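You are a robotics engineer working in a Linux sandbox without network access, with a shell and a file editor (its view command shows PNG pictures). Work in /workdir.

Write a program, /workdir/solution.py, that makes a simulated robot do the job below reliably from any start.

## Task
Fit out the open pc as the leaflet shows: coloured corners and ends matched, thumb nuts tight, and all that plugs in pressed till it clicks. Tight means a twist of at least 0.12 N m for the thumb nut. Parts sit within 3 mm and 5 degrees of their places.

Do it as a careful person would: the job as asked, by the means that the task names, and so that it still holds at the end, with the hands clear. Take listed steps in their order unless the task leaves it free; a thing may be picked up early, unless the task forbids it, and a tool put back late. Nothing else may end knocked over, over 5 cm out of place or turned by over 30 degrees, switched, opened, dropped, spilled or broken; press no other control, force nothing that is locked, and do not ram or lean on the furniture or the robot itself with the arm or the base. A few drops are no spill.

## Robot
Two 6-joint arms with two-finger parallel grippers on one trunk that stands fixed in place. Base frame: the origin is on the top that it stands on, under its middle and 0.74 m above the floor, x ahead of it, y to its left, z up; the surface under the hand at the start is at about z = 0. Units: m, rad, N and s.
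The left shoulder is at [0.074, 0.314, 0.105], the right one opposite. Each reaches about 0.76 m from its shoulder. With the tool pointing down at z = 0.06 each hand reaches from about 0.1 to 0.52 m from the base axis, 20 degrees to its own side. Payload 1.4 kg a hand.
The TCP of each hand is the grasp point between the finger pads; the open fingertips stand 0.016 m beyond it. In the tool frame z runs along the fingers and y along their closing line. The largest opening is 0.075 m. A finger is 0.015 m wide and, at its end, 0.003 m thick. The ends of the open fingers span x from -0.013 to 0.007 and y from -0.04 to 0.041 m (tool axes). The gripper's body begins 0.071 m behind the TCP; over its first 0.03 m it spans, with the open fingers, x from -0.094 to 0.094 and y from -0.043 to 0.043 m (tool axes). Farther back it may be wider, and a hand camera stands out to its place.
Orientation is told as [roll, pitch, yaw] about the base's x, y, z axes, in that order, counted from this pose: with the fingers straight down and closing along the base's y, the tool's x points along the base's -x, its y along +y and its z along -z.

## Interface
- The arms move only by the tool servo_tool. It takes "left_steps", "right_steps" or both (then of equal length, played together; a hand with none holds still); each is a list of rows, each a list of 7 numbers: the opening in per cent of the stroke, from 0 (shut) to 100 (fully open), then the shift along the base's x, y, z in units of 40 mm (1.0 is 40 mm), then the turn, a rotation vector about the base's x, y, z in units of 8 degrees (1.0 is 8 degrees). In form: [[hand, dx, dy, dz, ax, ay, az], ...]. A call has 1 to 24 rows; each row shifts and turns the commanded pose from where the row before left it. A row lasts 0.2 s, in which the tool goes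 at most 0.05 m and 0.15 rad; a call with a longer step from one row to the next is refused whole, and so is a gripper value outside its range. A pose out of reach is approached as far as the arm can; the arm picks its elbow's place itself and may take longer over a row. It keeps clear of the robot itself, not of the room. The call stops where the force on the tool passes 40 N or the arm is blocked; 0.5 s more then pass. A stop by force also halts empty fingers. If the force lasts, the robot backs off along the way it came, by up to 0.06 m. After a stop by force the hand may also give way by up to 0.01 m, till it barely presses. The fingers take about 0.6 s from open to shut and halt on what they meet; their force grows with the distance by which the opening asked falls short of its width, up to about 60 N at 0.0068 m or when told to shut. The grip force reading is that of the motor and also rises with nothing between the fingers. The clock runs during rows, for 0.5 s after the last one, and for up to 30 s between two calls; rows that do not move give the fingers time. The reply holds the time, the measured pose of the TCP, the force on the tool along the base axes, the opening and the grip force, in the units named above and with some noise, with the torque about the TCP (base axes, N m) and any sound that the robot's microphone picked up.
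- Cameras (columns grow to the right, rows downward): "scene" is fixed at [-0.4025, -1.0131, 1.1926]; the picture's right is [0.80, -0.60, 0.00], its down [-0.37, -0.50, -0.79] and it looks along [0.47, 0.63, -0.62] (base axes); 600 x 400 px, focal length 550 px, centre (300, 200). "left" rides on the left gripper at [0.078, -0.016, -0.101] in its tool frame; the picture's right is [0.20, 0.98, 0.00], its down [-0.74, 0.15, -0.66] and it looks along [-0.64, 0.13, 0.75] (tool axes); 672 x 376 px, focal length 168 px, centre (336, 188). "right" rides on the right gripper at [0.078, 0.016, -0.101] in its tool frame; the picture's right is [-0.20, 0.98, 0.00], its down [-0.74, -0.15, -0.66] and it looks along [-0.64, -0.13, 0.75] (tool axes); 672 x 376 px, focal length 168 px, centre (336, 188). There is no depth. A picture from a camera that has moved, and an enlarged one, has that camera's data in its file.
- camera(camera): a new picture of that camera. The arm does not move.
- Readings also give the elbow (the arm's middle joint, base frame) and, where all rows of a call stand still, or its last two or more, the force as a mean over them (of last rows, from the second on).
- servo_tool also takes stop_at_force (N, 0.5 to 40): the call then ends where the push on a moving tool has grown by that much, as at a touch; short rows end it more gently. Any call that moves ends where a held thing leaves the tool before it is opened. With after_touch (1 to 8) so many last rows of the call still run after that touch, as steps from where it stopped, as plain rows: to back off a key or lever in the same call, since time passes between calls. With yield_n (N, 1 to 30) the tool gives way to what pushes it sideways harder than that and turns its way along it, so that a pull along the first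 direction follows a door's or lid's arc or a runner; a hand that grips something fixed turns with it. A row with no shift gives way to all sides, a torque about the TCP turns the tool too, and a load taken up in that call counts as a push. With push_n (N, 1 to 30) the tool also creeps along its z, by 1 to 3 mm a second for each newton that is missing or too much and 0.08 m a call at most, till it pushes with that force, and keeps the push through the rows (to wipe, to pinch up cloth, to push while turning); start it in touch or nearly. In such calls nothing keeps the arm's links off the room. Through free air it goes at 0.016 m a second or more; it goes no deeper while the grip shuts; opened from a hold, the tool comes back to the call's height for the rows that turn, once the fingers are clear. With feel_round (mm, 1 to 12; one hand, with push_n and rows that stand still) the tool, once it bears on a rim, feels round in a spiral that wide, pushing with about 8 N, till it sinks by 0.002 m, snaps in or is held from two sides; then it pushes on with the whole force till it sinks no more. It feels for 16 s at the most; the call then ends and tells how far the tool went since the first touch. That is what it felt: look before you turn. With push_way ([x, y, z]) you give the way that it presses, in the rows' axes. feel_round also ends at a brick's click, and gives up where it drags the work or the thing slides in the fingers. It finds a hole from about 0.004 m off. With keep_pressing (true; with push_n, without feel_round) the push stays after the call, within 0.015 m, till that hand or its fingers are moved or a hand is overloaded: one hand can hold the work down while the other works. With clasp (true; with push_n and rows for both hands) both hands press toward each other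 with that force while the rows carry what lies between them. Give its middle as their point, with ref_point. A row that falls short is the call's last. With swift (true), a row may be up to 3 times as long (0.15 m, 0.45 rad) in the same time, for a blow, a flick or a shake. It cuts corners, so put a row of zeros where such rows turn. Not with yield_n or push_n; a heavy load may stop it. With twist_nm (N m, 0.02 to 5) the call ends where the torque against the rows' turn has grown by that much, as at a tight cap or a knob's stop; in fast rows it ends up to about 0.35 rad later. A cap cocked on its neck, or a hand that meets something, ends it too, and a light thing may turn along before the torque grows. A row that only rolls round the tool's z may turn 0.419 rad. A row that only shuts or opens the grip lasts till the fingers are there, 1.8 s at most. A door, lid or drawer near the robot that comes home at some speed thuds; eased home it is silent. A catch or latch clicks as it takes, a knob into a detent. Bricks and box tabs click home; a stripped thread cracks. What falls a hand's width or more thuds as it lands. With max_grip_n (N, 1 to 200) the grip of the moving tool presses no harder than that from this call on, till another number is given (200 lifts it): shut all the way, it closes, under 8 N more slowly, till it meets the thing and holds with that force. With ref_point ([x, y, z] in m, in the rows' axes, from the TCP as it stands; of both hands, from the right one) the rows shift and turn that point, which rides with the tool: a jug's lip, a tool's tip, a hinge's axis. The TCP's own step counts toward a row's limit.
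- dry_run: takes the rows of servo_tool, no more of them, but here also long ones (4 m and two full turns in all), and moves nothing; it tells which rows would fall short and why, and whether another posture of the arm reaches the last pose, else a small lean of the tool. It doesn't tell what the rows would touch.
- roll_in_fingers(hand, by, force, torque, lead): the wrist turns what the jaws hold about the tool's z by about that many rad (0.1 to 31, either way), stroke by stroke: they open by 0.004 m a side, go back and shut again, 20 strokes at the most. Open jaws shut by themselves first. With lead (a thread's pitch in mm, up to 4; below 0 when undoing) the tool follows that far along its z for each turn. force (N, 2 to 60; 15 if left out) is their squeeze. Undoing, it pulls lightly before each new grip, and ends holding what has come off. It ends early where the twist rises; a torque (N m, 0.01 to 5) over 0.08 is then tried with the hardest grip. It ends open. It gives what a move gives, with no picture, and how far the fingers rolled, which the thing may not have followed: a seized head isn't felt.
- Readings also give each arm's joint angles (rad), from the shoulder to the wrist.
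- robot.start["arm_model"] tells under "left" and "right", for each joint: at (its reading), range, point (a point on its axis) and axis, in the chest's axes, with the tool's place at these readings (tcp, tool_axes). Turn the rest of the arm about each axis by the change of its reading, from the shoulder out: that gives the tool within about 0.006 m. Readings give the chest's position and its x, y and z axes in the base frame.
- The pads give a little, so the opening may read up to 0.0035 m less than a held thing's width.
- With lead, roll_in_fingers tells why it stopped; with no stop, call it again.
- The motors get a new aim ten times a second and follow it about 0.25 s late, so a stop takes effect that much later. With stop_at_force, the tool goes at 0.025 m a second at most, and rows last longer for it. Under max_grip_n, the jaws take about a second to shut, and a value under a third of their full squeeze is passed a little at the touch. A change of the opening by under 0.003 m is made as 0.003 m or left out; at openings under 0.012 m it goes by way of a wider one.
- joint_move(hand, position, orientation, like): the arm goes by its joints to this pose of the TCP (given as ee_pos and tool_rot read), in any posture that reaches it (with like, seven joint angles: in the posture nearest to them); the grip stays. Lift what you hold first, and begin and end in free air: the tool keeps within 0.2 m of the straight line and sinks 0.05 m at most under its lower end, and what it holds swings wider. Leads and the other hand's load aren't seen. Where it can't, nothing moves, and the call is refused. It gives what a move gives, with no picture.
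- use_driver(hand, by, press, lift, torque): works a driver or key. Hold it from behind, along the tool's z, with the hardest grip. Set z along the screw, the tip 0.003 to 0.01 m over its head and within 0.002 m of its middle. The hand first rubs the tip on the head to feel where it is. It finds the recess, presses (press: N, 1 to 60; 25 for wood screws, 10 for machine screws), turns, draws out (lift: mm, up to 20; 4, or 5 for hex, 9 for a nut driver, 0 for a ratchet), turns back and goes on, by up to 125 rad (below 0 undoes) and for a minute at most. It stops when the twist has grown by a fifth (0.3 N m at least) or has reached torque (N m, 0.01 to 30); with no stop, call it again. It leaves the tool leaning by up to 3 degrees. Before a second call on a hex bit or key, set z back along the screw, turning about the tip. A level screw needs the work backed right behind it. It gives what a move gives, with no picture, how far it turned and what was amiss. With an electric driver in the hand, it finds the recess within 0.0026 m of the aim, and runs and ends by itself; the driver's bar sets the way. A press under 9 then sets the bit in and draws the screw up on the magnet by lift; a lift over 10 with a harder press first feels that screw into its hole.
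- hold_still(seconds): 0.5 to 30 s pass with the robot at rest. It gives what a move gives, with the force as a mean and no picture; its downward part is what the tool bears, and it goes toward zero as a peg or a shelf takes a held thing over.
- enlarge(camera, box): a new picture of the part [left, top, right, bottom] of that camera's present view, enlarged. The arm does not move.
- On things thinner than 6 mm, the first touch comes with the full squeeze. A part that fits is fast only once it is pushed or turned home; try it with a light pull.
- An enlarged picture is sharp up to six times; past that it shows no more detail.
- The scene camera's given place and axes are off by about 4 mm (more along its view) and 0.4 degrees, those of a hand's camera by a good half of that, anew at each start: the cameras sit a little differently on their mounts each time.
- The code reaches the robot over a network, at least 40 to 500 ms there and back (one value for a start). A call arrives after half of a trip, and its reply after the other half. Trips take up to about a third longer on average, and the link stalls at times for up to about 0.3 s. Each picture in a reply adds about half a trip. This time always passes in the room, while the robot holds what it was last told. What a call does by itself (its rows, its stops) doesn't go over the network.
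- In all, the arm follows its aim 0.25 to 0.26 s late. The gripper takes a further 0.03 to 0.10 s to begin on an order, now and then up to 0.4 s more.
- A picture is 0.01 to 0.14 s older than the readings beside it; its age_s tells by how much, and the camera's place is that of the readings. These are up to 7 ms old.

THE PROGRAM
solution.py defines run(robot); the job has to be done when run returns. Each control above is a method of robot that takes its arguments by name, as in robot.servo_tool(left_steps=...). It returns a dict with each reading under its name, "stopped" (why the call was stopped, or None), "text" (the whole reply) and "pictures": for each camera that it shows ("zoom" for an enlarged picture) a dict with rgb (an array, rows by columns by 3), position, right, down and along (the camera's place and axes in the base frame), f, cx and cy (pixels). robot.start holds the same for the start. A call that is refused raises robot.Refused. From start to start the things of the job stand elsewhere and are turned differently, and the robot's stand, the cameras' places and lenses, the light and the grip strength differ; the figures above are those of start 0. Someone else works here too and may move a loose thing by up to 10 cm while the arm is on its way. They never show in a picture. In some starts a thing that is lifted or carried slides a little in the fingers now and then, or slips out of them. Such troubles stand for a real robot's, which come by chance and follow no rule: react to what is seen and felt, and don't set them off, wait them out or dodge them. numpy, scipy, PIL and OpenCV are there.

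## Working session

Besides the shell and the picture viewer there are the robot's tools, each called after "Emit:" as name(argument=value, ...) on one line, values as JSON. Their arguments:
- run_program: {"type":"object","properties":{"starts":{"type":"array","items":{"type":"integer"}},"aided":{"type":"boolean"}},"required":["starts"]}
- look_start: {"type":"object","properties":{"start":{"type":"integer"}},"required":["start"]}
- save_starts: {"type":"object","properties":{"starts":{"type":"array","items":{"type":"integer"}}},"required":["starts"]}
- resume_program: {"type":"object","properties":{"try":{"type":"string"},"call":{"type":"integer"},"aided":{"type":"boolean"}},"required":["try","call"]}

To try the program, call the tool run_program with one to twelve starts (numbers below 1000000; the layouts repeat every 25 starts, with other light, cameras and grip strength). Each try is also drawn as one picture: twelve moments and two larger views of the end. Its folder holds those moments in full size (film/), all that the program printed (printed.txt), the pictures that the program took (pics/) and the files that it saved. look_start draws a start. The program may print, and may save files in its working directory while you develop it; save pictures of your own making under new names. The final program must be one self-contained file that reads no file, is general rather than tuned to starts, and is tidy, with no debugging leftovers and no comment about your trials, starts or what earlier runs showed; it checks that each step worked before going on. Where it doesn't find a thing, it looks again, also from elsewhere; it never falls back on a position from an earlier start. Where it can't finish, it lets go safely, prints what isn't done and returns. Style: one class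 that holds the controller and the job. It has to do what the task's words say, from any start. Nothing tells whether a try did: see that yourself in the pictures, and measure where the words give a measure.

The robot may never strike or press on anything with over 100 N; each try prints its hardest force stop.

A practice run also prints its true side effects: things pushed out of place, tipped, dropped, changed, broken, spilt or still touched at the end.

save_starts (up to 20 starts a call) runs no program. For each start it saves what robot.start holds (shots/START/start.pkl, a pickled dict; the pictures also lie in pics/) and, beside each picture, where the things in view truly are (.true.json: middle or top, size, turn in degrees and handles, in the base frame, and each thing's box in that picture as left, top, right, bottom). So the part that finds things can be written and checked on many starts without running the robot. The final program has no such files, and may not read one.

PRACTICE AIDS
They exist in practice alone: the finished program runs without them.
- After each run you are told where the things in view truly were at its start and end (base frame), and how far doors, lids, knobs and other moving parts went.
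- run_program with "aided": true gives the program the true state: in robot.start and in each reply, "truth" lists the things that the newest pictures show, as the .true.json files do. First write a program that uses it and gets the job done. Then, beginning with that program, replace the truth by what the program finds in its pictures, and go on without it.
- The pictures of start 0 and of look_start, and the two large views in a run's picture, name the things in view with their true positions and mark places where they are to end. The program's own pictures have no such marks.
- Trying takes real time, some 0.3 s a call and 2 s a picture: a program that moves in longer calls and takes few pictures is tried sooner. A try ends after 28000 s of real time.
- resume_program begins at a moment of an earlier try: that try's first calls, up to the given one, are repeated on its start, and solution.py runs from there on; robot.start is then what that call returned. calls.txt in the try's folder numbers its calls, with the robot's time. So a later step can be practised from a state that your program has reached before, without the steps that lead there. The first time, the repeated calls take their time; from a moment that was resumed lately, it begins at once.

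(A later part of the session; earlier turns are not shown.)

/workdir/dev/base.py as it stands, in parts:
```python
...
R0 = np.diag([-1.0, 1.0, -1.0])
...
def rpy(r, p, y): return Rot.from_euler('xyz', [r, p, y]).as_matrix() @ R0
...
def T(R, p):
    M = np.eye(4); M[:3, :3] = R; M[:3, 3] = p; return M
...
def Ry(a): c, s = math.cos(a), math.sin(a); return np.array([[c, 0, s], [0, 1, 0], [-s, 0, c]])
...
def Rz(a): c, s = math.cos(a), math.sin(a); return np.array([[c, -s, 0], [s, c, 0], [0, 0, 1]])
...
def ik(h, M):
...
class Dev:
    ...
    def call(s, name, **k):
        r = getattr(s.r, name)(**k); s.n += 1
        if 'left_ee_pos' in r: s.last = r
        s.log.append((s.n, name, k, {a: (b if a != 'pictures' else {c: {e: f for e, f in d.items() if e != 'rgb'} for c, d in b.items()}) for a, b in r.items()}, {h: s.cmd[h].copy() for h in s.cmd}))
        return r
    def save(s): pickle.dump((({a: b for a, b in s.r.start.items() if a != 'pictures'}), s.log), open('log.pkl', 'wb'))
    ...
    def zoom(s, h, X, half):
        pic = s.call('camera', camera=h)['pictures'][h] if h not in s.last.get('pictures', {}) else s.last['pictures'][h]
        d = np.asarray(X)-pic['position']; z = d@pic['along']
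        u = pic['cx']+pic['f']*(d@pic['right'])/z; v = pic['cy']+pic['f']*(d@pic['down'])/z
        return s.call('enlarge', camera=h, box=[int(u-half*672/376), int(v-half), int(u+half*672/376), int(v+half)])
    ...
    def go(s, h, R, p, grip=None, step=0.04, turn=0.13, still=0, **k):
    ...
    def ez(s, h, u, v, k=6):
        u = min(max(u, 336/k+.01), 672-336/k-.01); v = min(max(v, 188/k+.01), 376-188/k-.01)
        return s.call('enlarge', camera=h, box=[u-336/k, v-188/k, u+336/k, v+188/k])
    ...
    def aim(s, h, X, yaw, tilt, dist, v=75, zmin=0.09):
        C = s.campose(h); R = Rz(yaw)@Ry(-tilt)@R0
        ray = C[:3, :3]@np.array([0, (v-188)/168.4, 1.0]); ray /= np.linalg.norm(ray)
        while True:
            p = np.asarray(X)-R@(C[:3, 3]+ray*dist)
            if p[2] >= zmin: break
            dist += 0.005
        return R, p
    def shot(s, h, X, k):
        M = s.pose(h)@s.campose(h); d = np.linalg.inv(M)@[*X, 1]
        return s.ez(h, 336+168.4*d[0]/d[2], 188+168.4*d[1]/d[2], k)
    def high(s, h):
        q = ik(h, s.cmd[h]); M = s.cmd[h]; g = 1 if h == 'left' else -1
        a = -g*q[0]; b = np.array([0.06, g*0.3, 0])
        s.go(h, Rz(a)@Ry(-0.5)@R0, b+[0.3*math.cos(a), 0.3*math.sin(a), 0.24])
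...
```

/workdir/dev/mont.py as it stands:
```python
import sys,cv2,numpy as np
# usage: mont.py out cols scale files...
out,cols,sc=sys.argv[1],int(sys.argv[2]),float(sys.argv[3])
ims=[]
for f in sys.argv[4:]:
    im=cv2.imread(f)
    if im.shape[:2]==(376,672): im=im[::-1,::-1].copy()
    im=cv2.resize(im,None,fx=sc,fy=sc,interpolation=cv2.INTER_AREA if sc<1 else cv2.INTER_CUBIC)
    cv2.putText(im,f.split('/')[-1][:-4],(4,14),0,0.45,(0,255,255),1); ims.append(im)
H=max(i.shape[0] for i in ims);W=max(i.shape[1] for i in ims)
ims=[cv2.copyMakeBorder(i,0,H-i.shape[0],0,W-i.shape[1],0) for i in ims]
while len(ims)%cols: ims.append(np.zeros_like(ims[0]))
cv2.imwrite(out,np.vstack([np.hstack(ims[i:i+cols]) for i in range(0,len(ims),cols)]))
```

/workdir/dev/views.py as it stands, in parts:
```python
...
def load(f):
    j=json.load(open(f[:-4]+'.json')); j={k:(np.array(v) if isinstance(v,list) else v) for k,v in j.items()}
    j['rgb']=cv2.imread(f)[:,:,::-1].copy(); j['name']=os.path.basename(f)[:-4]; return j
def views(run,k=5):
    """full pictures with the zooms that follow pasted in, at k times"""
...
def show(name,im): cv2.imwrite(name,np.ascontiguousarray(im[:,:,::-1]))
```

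View /tmp/a.png

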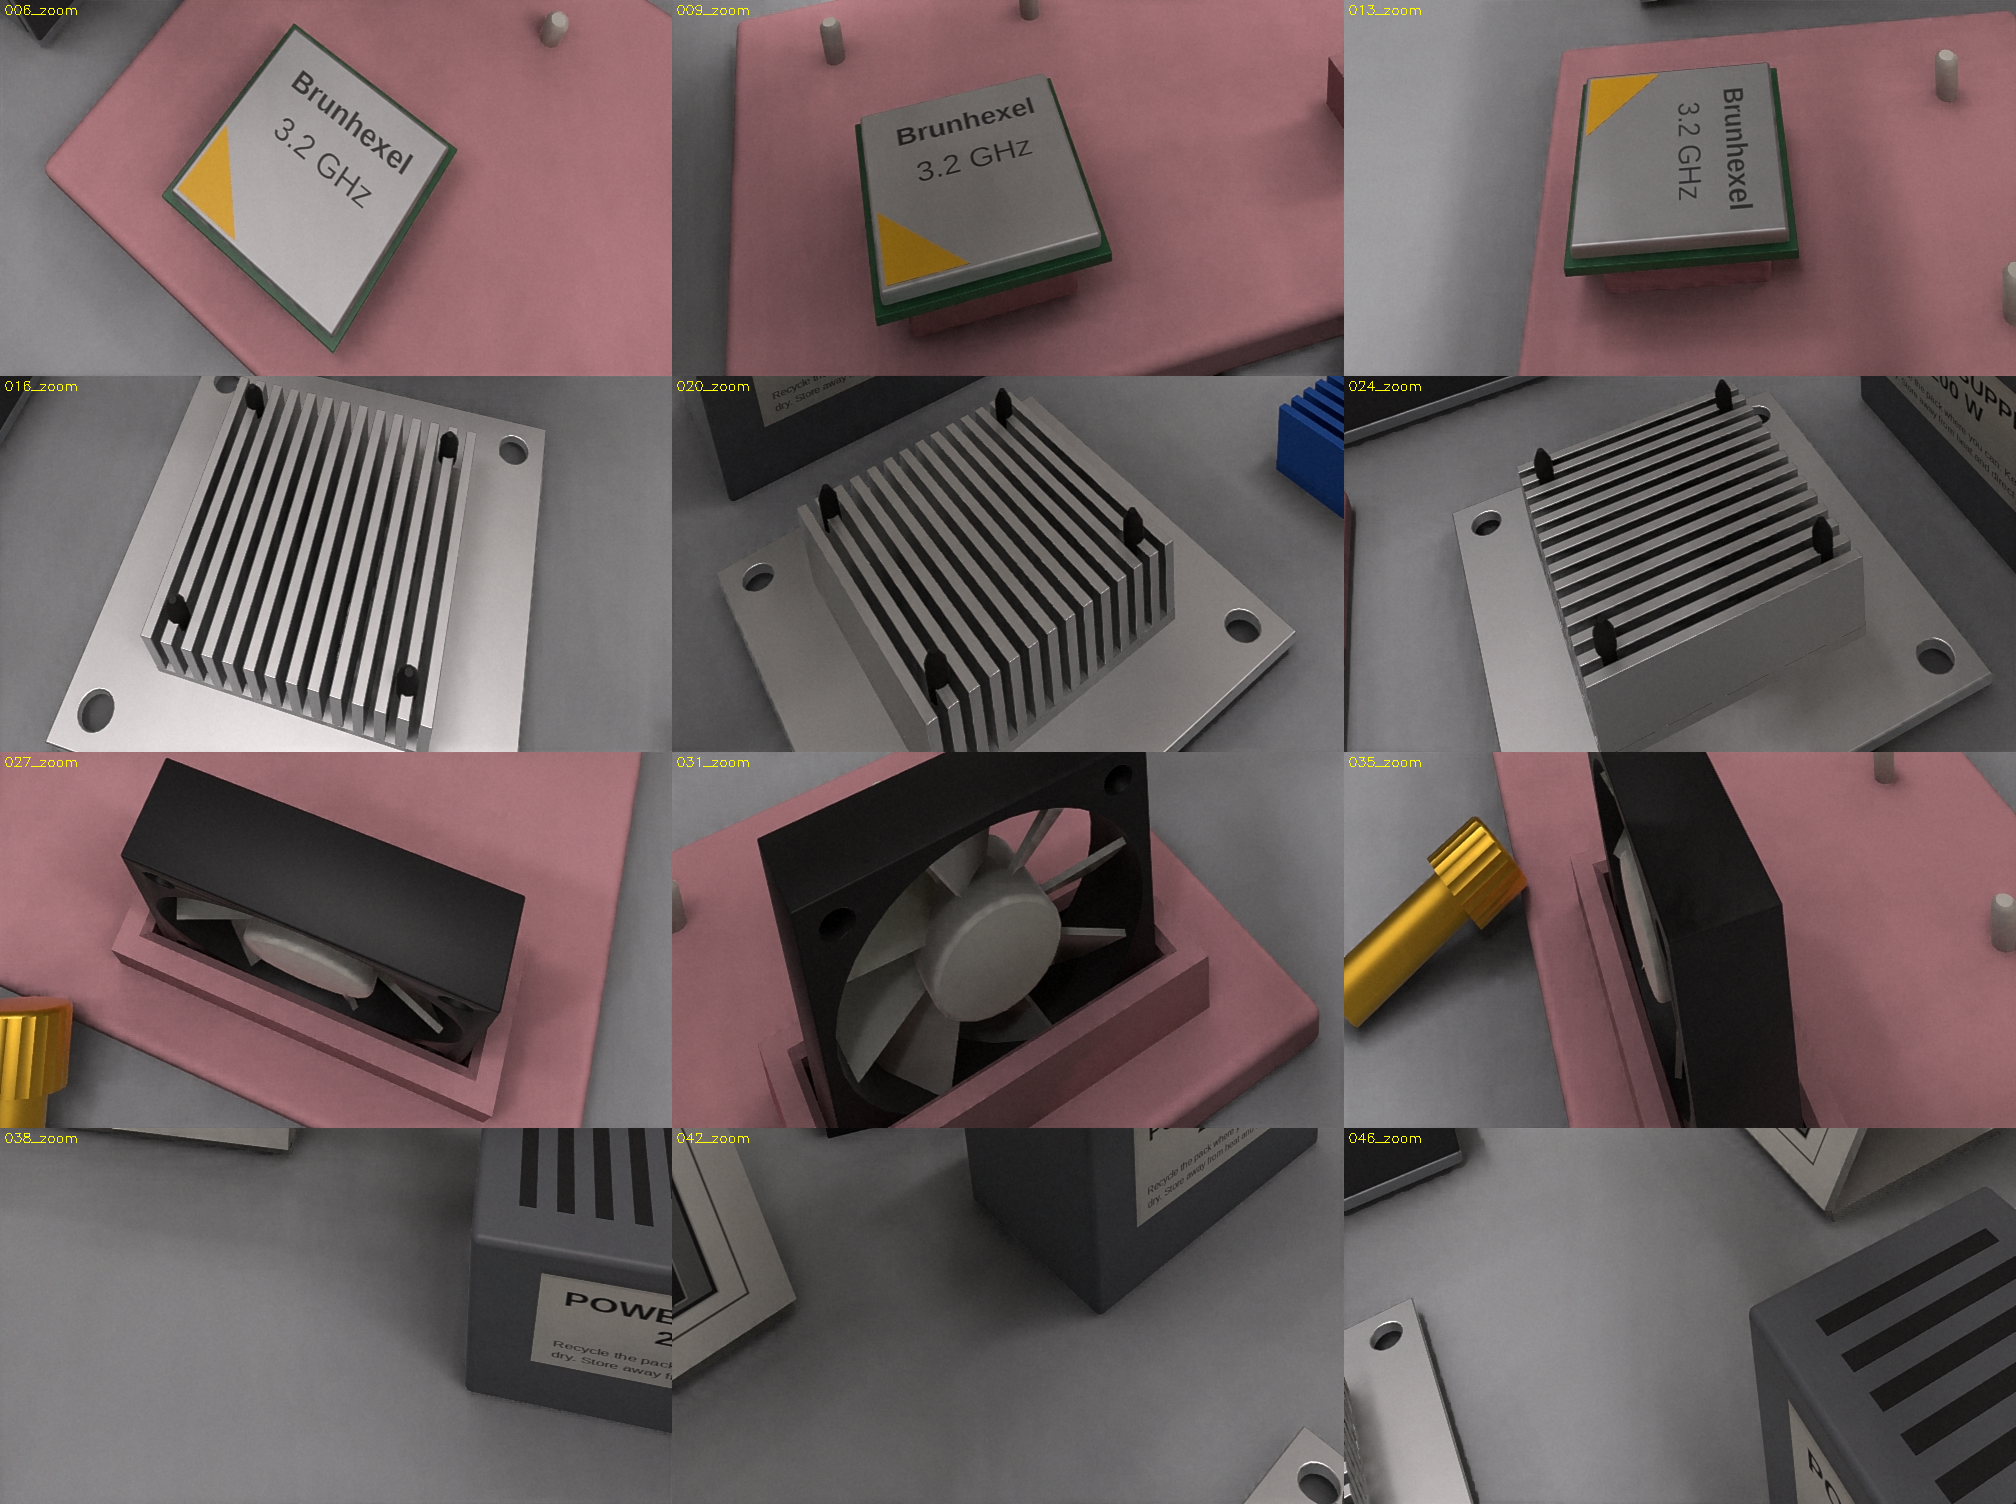

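View /tmp/b.png

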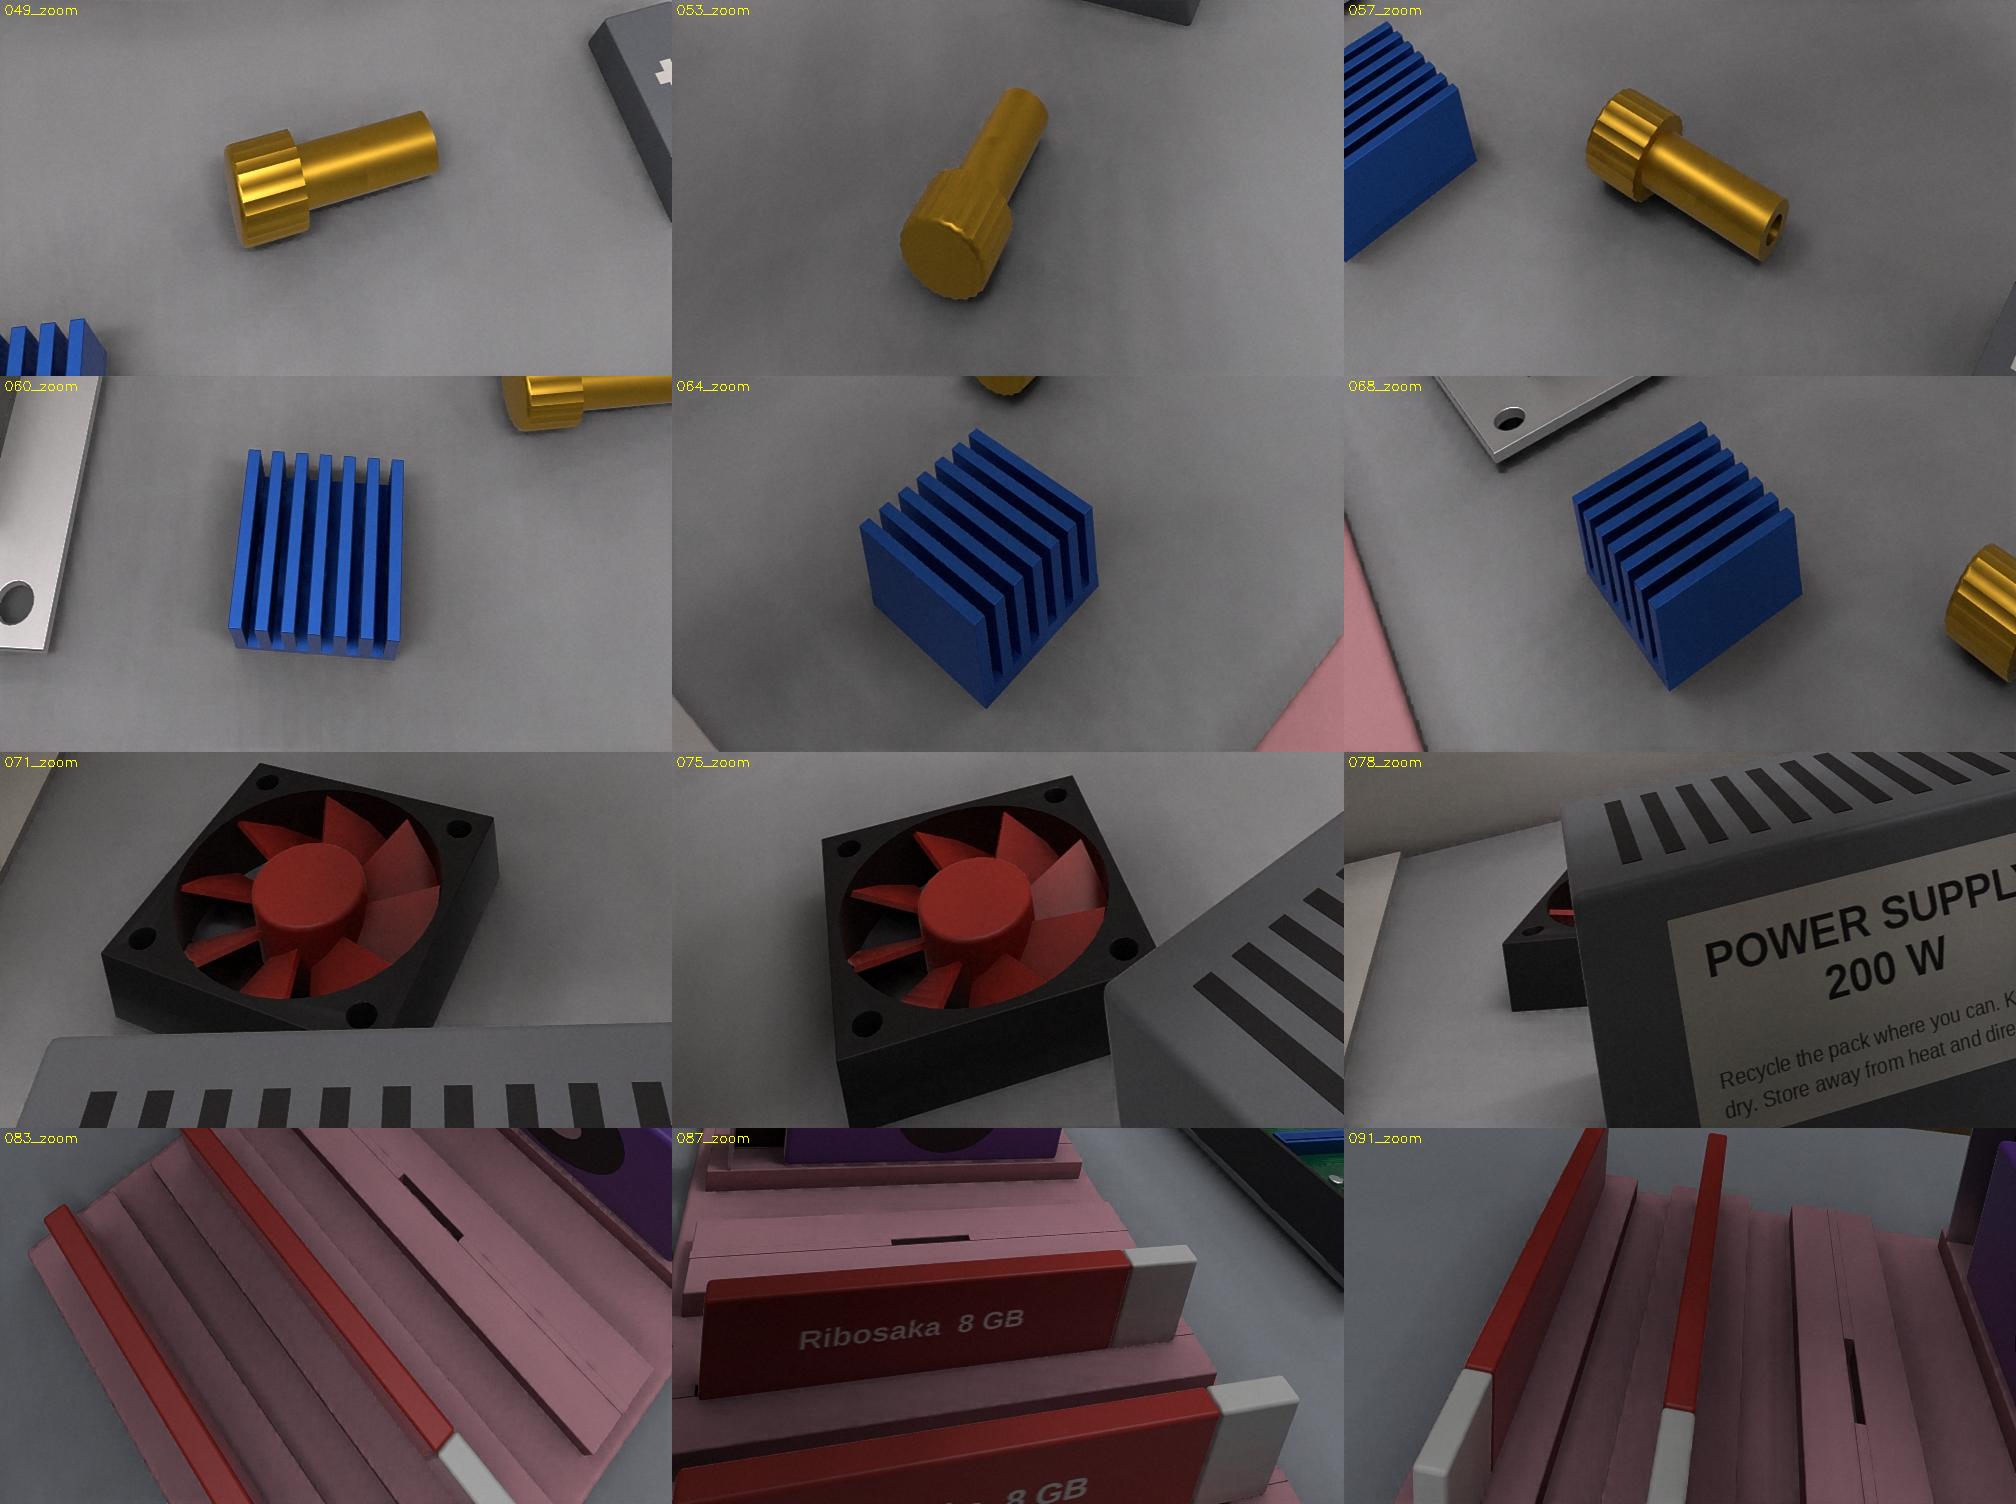

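View /tmp/c.png

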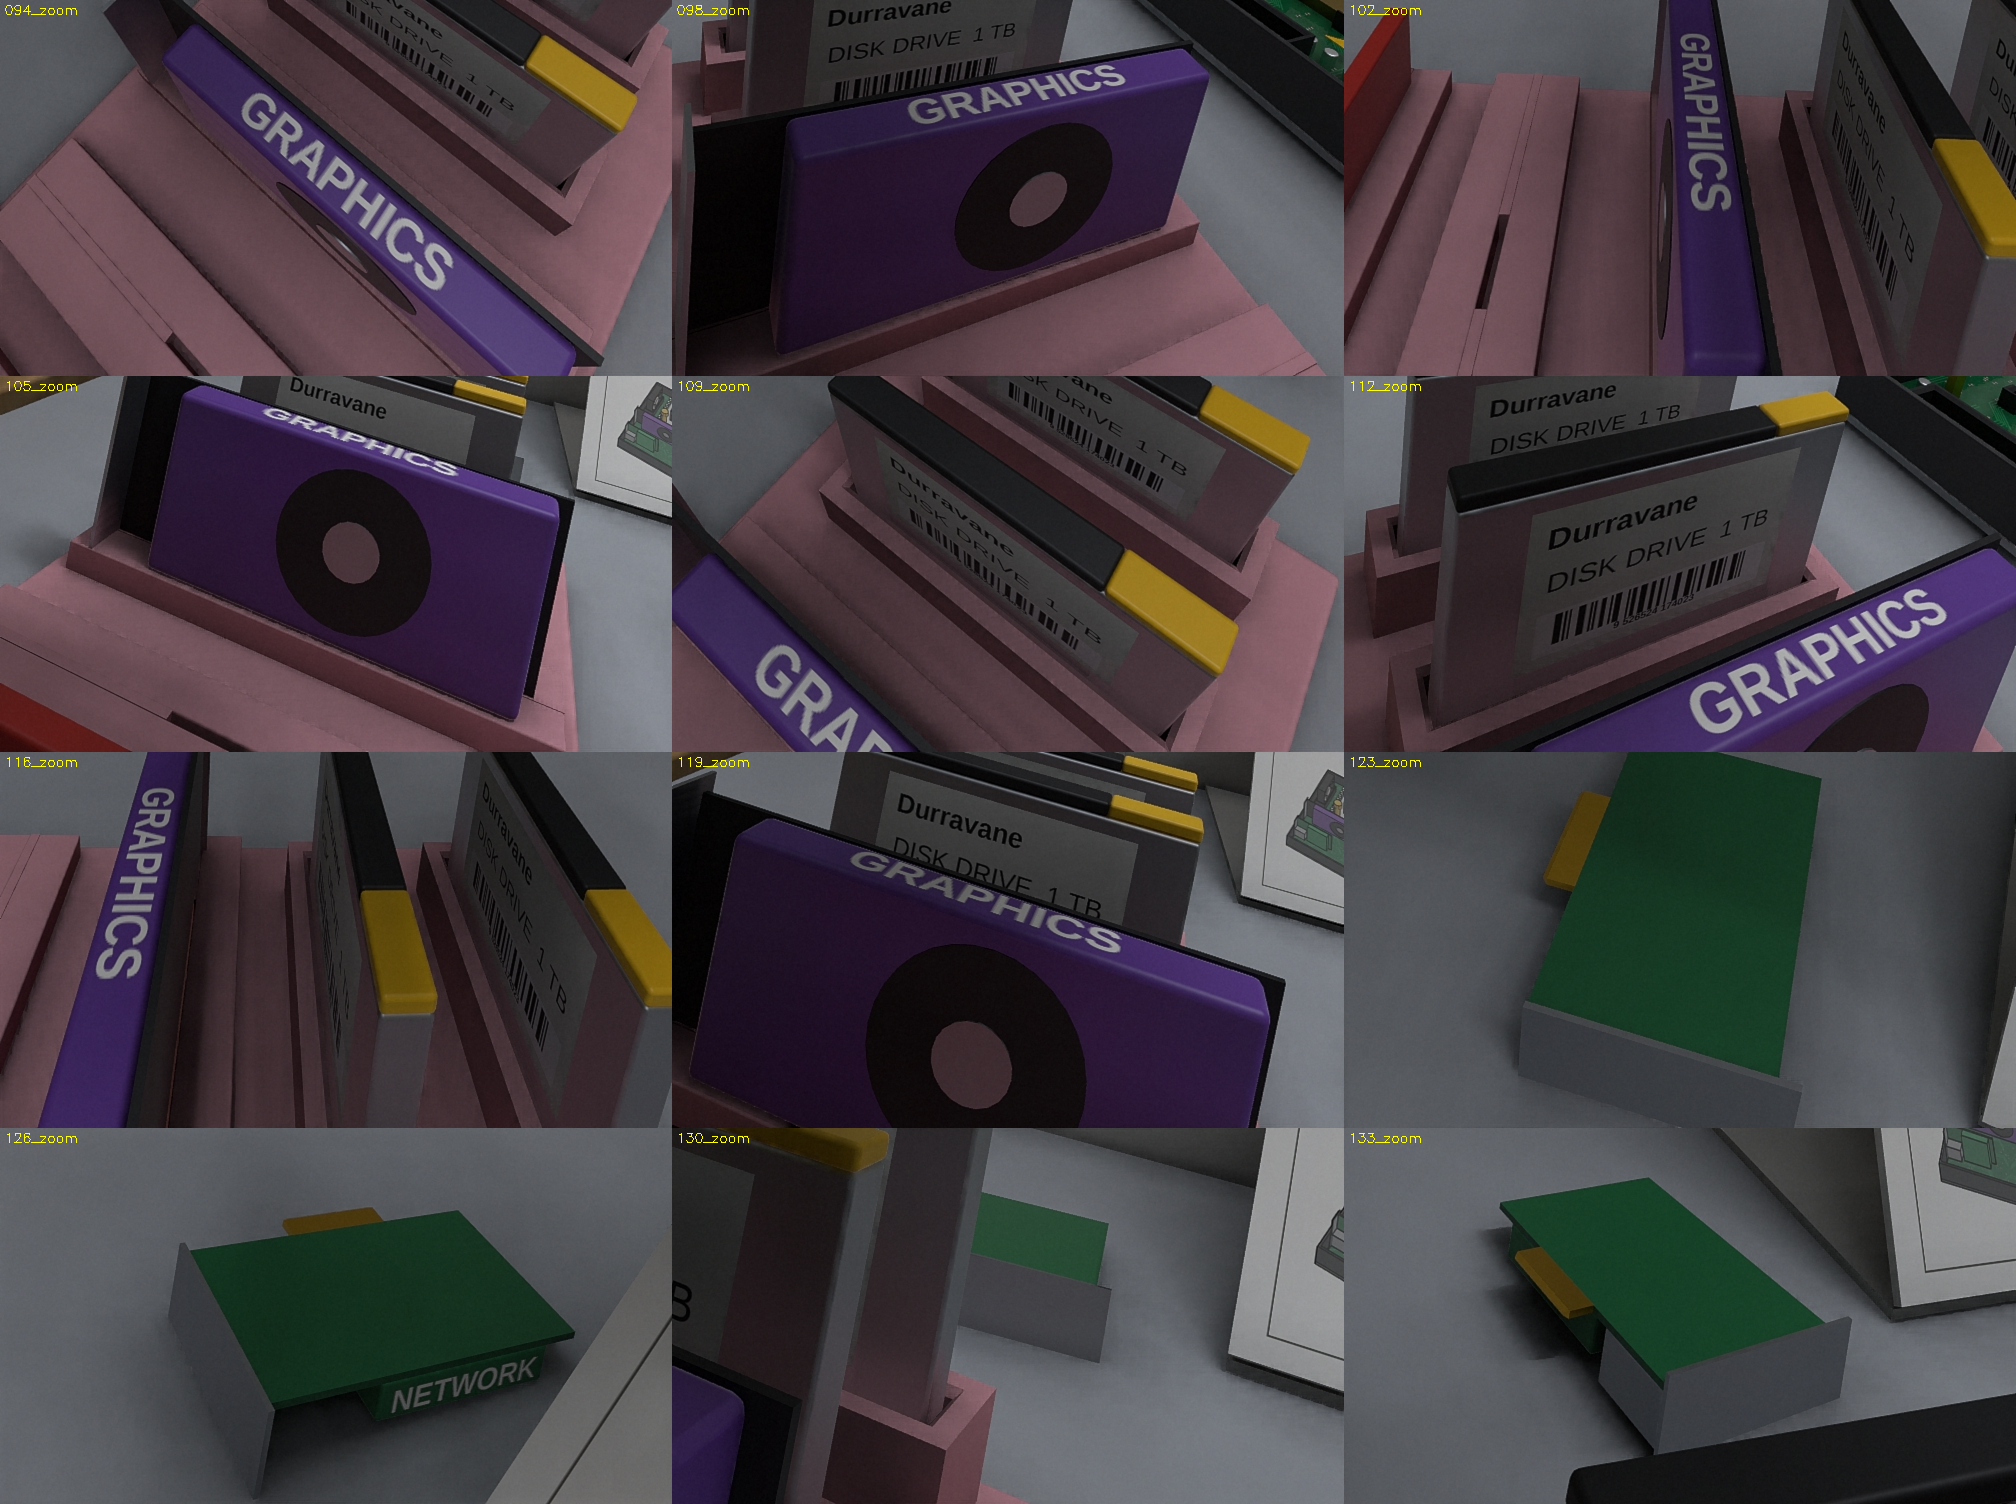

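```bash
cd /workdir; cat > exp/e5.py <<'EOF'
import time
def run(robot):
    t0=time.time()
    d = Dev(robot)
    d.high('left'); d.high('right')
    X=np.array([0.30,0.07,0.20])
    R,p=d.aim('right',X,1.0,1.35,0.27,100,0.1); print(p,ik('right',T(R,p)))
    d.go('left', rpy(0,-0.3,-0.7), [0.30,0.07,0.18])
    d.go('right',R,p)
    for yaw in (1.0,0.2,-0.57,-1.35,-2.14):
        Rl=Rz(-0.7)@Ry(-0.25)@Rz(yaw+0.7)@R0
        for g in (100,20,0) if yaw in (1.0,-0.57,-2.14) else (100,):
            d.go('left',Rl,[0.30,0.07,0.14],grip=g,still=5)
            d.call('camera',camera='right'); print(d.n,yaw,g,d.last['left_gripper_width'])
            d.shot('right',[0.30,0.07,0.16],5);d.shot('right',[0.29,0.08,0.22],3)
            if yaw==1.0:
                d.call('camera',camera='left'); d.ez('left',336,190,4)
    d.save(); print(t0,time.time())
EOF
cat dev/base.py exp/e5.py > solution.py
```

```text
(no output)
```

Emit:
run_program(starts=[0,2,5])

```text
start 0: the program ran to its end; ended at 56 s after 54 calls; force stops 0; side effects: none; picture: runs/009_start0/film.png
truly, at the start (base frame, m): processor middle [0.266, -0.085, 0.023], turned -94.0 degrees; large heat sink middle [0.41, -0.112, 0.018], turned -90.0 degrees; white case fan middle [0.254, -0.191, 0.036], turned -94.0 degrees; power supply middle [0.502, -0.119, 0.028], turned -2.0 degrees; thumb nut middle [0.201, 0.102, 0.008], turned 88.0 degrees; thumb nut middle [0.42, -0.264, 0.008], turned -79.0 degrees; thumb nut middle [0.107, 0.056, 0.008], turned -118.0 degrees; small heat sink middle [0.383, -0.207, 0.01], turned -91.0 degrees; memory module middle [0.212, 0.428, 0.029], turned -93.0 degrees; memory module middle [0.256, 0.425, 0.029], turned -93.0 degrees; graphics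 card middle [0.352, 0.421, 0.043], turned -93.0 degrees; network card middle [0.573, 0.384, 0.006], turned 8.0 degrees; disk drive middle [0.4, 0.418, 0.046], turned -93.0 degrees; disk drive middle [0.445, 0.415, 0.046], turned -93.0 degrees; plus key cap middle [0.424, -0.331, 0.006], turned -82.0 degrees; num lock key cap middle [0.348, -0.334, 0.006], turned -108.0 degrees
truly, at the end (base frame, m): processor middle [0.266, -0.085, 0.023], turned -94.0 degrees; large heat sink middle [0.41, -0.112, 0.018], turned -90.0 degrees; white case fan middle [0.254, -0.191, 0.036], turned -94.0 degrees; power supply middle [0.502, -0.119, 0.028], turned -2.0 degrees; thumb nut middle [0.201, 0.102, 0.008], turned 88.0 degrees; thumb nut middle [0.42, -0.264, 0.008], turned -79.0 degrees; thumb nut middle [0.107, 0.056, 0.008], turned -118.0 degrees; thumb nut middle [0.215, -0.149, 0.011], turned -163.0 degrees; red cooler fan middle [0.616, -0.173, 0.008], turned 65.0 degrees; small heat sink middle [0.383, -0.207, 0.01], turned -91.0 degrees; memory module middle [0.212, 0.428, 0.029], turned -93.0 degrees; memory module middle [0.256, 0.425, 0.029], turned -93.0 degrees; graphics card middle [0.352, 0.421, 0.043], turned -93.0 degrees; network card middle [0.573, 0.384, 0.006], turned 8.0 degrees; disk drive middle [0.4, 0.418, 0.046], turned -93.0 degrees; disk drive middle [0.445, 0.415, 0.046], turned -93.0 degrees
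[ 0.21923977 -0.0606808   0.25157159] [ 0.96523775 -0.85795207  2.3899202   0.25975369  1.53687832 -0.00761609]
6 1.0 100 0.075
12 1.0 20 0.015
18 1.0 0 0.0
24 0.2 100 0.075
28 -0.57 100 0.075
32 -0.57 20 0.0145
36 -0.57 0 0.0
40 -1.35 100 0.0745
44 -2.14 100 0.0745
48 -2.14 20 0.0152
52 -2.14 0 0.0
1798406201.1601014 1798406246.999634

start 2: the program ran to its end; ended at 41 s after 54 calls; force stops 0; side effects: none; picture: runs/009_start2/film.png
truly, at the start (base frame, m): large heat sink middle [0.401, -0.177, 0.018], turned -83.0 degrees; white case fan middle [0.257, -0.26, 0.036], turned -90.0 degrees; power supply middle [0.635, -0.216, 0.028], turned -10.0 degrees; thumb nut middle [0.179, 0.059, 0.008], turned -43.0 degrees; thumb nut middle [0.121, -0.033, 0.008], turned -115.0 degrees; thumb nut middle [0.384, -0.319, 0.008], turned -4.0 degrees; thumb nut middle [0.496, -0.151, 0.008], turned -138.0 degrees; red cooler fan middle [0.516, -0.278, 0.008], turned 139.0 degrees; memory module middle [0.257, 0.367, 0.029], turned -97.0 degrees; memory module middle [0.301, 0.362, 0.029], turned -97.0 degrees; graphics card middle [0.512, 0.139, 0.008], turned 89.0 degrees; network card middle [0.198, 0.318, 0.006], turned 78.0 degrees; disk drive middle [0.444, 0.344, 0.046], turned -97.0 degrees; disk drive middle [0.489, 0.338, 0.046], turned -97.0 degrees; slotted foam holder middle [0.374, 0.353, 0.014], turned -97.0 degrees; plus key cap middle [0.424, -0.381, 0.006], turned -82.0 degrees
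truly, at the end (base frame, m): processor middle [0.261, -0.154, 0.023], turned -90.0 degrees; large heat sink middle [0.401, -0.177, 0.018], turned -83.0 degrees; white case fan middle [0.257, -0.26, 0.036], turned -90.0 degrees; power supply middle [0.635, -0.216, 0.028], turned -10.0 degrees; thumb nut middle [0.179, 0.059, 0.008], turned -43.0 degrees; thumb nut middle [0.121, -0.033, 0.008], turned -115.0 degrees; thumb nut middle [0.384, -0.319, 0.008], turned -4.0 degrees; thumb nut middle [0.496, -0.151, 0.008], turned -138.0 degrees; red cooler fan middle [0.516, -0.278, 0.008], turned 139.0 degrees; memory module middle [0.257, 0.367, 0.029], turned -97.0 degrees; memory module middle [0.301, 0.362, 0.029], turned -97.0 degrees; graphics card middle [0.512, 0.139, 0.008], turned 89.0 degrees; network card middle [0.198, 0.318, 0.006], turned 78.0 degrees; disk drive middle [0.444, 0.344, 0.046], turned -97.0 degrees; disk drive middle [0.489, 0.338, 0.046], turned -97.0 degrees; open pc middle [0.368, 0.07, 0.02], turned -90.0 degrees
[ 0.21970345 -0.06133787  0.2511355 ] [ 0.95963069 -0.859682    2.39200925  0.25943964  1.53140756 -0.00884572]
6 1.0 100 0.0749
12 1.0 20 0.0148
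18 1.0 0 0.0
24 0.2 100 0.0749
28 -0.57 100 0.0749
32 -0.57 20 0.0144
36 -0.57 0 0.0
40 -1.35 100 0.0749
44 -2.14 100 0.0749
48 -2.14 20 0.0148
52 -2.14 0 0.0
1798406200.7608485 1798406242.5530658

start 5: the program ran to its end; ended at 51 s after 54 calls; force stops 0; side effects: none; picture: runs/009_start5/film.png
truly, at the start (base frame, m): processor middle [0.261, -0.154, 0.023], turned -90.0 degrees; large heat sink middle [0.41, -0.164, 0.018], turned -90.0 degrees; white case fan middle [0.257, -0.26, 0.036], turned -90.0 degrees; power supply middle [0.504, -0.137, 0.028], turned -1.0 degrees; thumb nut middle [0.212, 0.003, 0.008], turned -167.0 degrees; thumb nut middle [0.196, -0.245, 0.008], turned 156.0 degrees; thumb nut middle [0.166, 0.084, 0.008], turned -144.0 degrees; thumb nut middle [0.145, -0.25, 0.008], turned 147.0 degrees; red cooler fan middle [0.486, -0.264, 0.008], turned 127.0 degrees; small heat sink middle [0.116, -0.149, 0.01], turned 83.0 degrees; memory module middle [0.271, 0.36, 0.029], turned -89.0 degrees; memory module middle [0.315, 0.36, 0.029], turned -89.0 degrees; graphics card middle [0.182, 0.182, 0.008], turned -12.0 degrees; network card middle [0.171, 0.36, 0.006], turned -108.0 degrees; disk drive middle [0.459, 0.362, 0.046], turned -89.0 degrees; disk drive middle [0.505, 0.363, 0.046], turned -89.0 degrees
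truly, at the end (base frame, m): large heat sink middle [0.41, -0.164, 0.018], turned -90.0 degrees; white case fan middle [0.257, -0.26, 0.036], turned -90.0 degrees; power supply middle [0.504, -0.137, 0.028], turned -1.0 degrees; thumb nut middle [0.212, 0.003, 0.008], turned -167.0 degrees; thumb nut middle [0.166, 0.084, 0.008], turned -144.0 degrees; thumb nut middle [0.145, -0.25, 0.008], turned 147.0 degrees; red cooler fan middle [0.486, -0.264, 0.008], turned 127.0 degrees; small heat sink middle [0.116, -0.149, 0.01], turned 83.0 degrees; memory module middle [0.271, 0.36, 0.029], turned -89.0 degrees; memory module middle [0.315, 0.36, 0.029], turned -89.0 degrees; graphics card middle [0.182, 0.182, 0.008], turned -12.0 degrees; network card middle [0.171, 0.36, 0.006], turned -108.0 degrees; disk drive middle [0.459, 0.362, 0.046], turned -89.0 degrees; disk drive middle [0.505, 0.363, 0.046], turned -89.0 degrees; open pc middle [0.368, 0.07, 0.02], turned -90.0 degrees; pegged foam holder middle [0.283, -0.21, 0.01], turned -90.0 degrees
[ 0.22061473 -0.06157651  0.25176329] [ 0.95308926 -0.85745168  2.38900966  0.26027     1.52502523 -0.01028095]
6 1.0 100 0.0749
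12 1.0 20 0.0152
18 1.0 0 0.0
24 0.2 100 0.0749
28 -0.57 100 0.0749
32 -0.57 20 0.0149
36 -0.57 0 0.0
40 -1.35 100 0.0749
44 -2.14 100 0.0749
48 -2.14 20 0.0152
52 -2.14 0 0.0
1798406199.7377062 1798406241.1320815
```

```bash
cd /workdir; ls -d runs/* | tail -3; d=$(ls -d runs/*start0 | tail -1); python3 dev/mont.py /tmp/a.png 4 0.75 $(ls $d/pics/*right.png | tail -n +2)
```

```text
runs/009_start0
runs/009_start2
runs/009_start5
```

View /tmp/a.png

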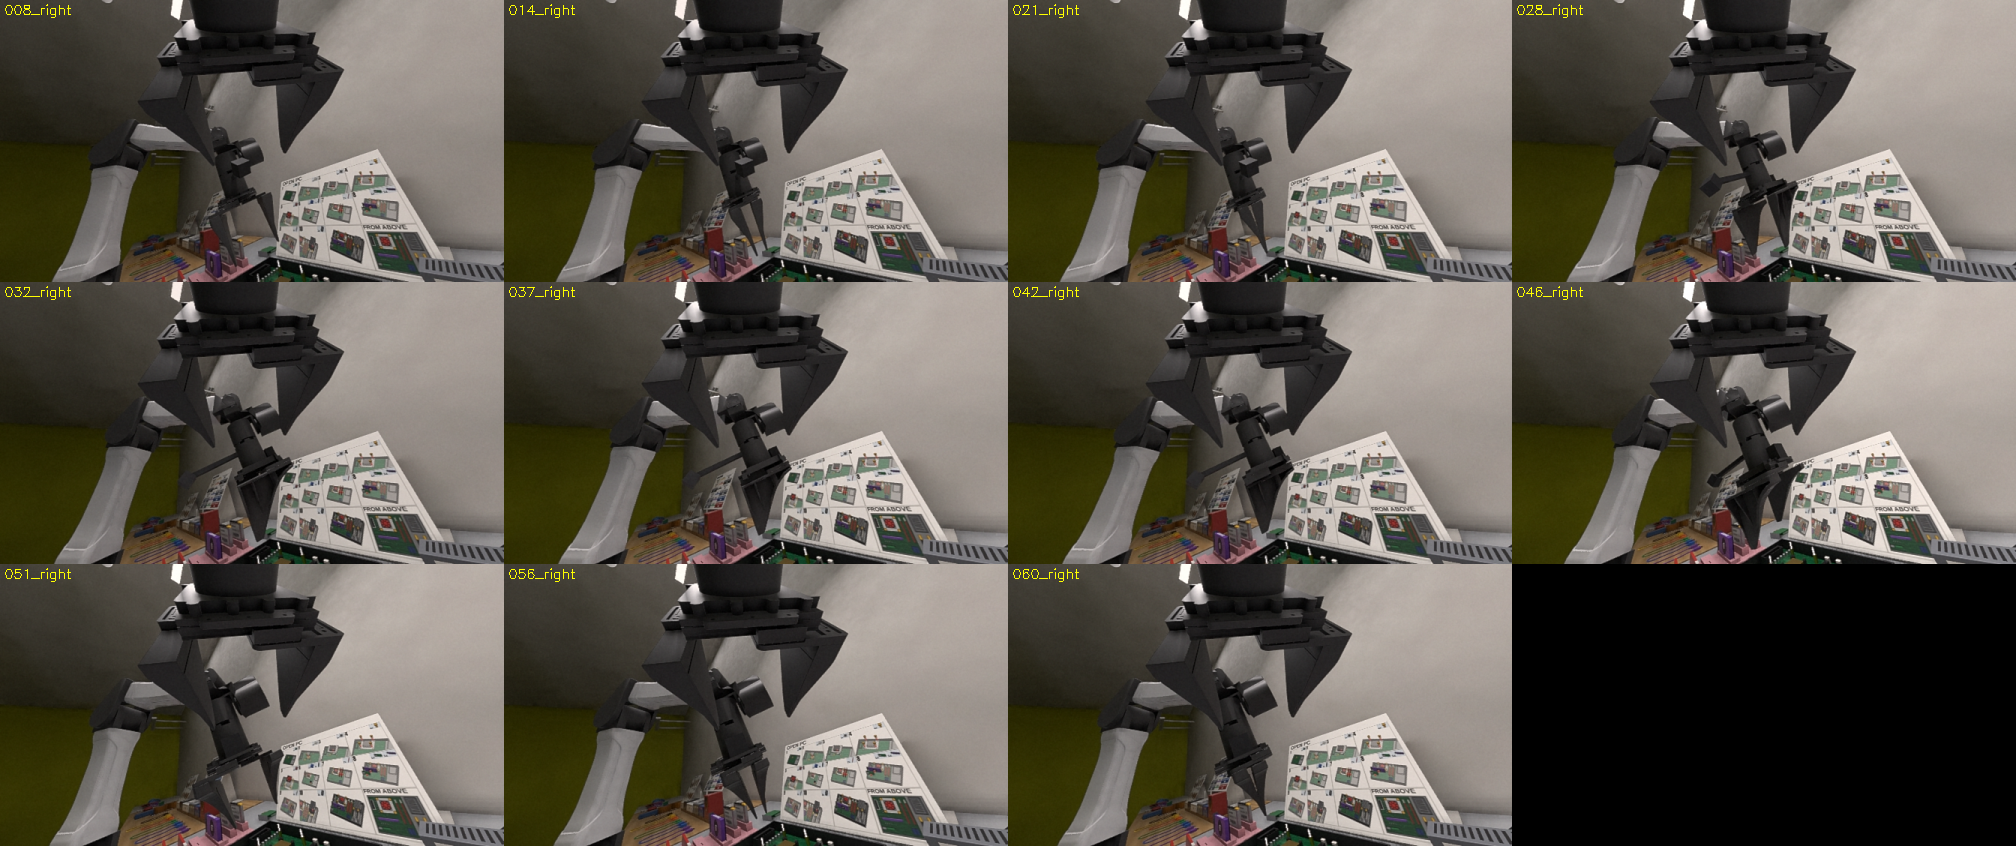

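```bash
cd /workdir/dev
cat >> views.py <<'EOF'
def cam(v):
    M=np.eye(4); M[:3,:3]=np.array([v['right'],v['down'],v['along']]).T; M[:3,3]=v['position']
    u,s,w=np.linalg.svd(M[:3,:3]); M[:3,:3]=u@w
    return M
def proj(v,X,C=None):
    C=cam(v) if C is None else C
    d=(np.asarray(X)-C[:3,3])@C[:3,:3]
    return np.stack([v['cx']+v['f']*d[...,0]/d[...,2]-0.5, v['cy']+v['f']*d[...,1]/d[...,2]-0.5],-1)
def rect(v,O,ex,ey,xr,yr,ppm=5,C=None,gamma=1.0,grid=10):
    """ortho picture of plane O+a*ex+b*ey (mm ranges); b runs downward"""
    a=xr[0]+(np.arange(int((xr[1]-xr[0])*ppm))+.5)/ppm; b=yr[0]+(np.arange(int((yr[1]-yr[0])*ppm))+.5)/ppm
    X=np.asarray(O)+a[None,:,None]*np.asarray(ex)/1000+b[:,None,None]*np.asarray(ey)/1000
    uv=proj(v,X,C).astype(np.float32); im=cv2.remap(v['rgb'],uv[...,0],uv[...,1],cv2.INTER_LINEAR)
    im=(255*(im/255.)**gamma).astype(np.uint8)
    if grid:
        ov=im.copy()
        for t in range(int(np.ceil(xr[0]/grid))*grid,int(xr[1])+1,grid):
            x=int((t-xr[0])*ppm); cv2.line(ov,(x,0),(x,im.shape[0]),(0,255,255) if t else (255,0,0),1); cv2.putText(im,str(t),(x+1,10),0,0.33,(255,255,0),1);cv2.putText(ov,str(t),(x+1,10),0,0.33,(255,255,0),1)
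        for t in range(int(np.ceil(yr[0]/grid))*grid,int(yr[1])+1,grid):
            y=int((t-yr[0])*ppm); cv2.line(ov,(0,y),(im.shape[1],y),(0,255,255) if t else (255,0,0),1); cv2.putText(im,str(t),(0,y-1),0,0.33,(255,255,0),1);cv2.putText(ov,str(t),(0,y-1),0,0.33,(255,255,0),1)
        im=cv2.addWeighted(im,0.75,ov,0.25,0)
    return im
EOF
cat > /tmp/g.py <<'EOF'
import sys; sys.path.insert(0,'/workdir/dev')
from views import *; from base import *
run='/workdir/runs/009_start2'
V=[v for v in views(run,5) if 'right' in v['name']]
st,log=pickle.load(open(run+'/log.pkl','rb'))
P=[];last=None
for n,name,k,r,c in log:
    if 'left_ee_pos' in r: last=r
    if name=='camera' and k['camera']=='right': P.append(T(rpy(*last['left_tool_rot']),last['left_ee_pos']))
ims=[]
for i,ax in ((0,1),(1,1),(4,0),(6,0),(8,1),(9,1)):
    M=P[i]; print(i, np.linalg.inv(M)@[*V[i]['position'],1])
    ims.append(rect(V[i],M[:3,3],M[:3,ax],M[:3,2],(-110,110),(-150,30),3,gamma=0.55))
show('/tmp/a.png',np.vstack([np.hstack(ims[0::2]),np.hstack(ims[1::2])]))
EOF
python3 /tmp/g.py
```

```text
0 [ 2.71013119e-01 -3.28446291e-04 -5.20588280e-02  1.00000000e+00]
1 [ 2.70925599e-01  9.63884591e-04 -5.19766363e-02  1.00000000e+00]
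4 [ 0.00154398 -0.271627   -0.04931214  1.        ]
6 [ 8.98926516e-04 -2.71933307e-01 -5.01295151e-02  1.00000000e+00]
8 [-0.27127617 -0.00255432 -0.04990284  1.        ]
9 [-0.27138794 -0.00135263 -0.05066653  1.        ]
```

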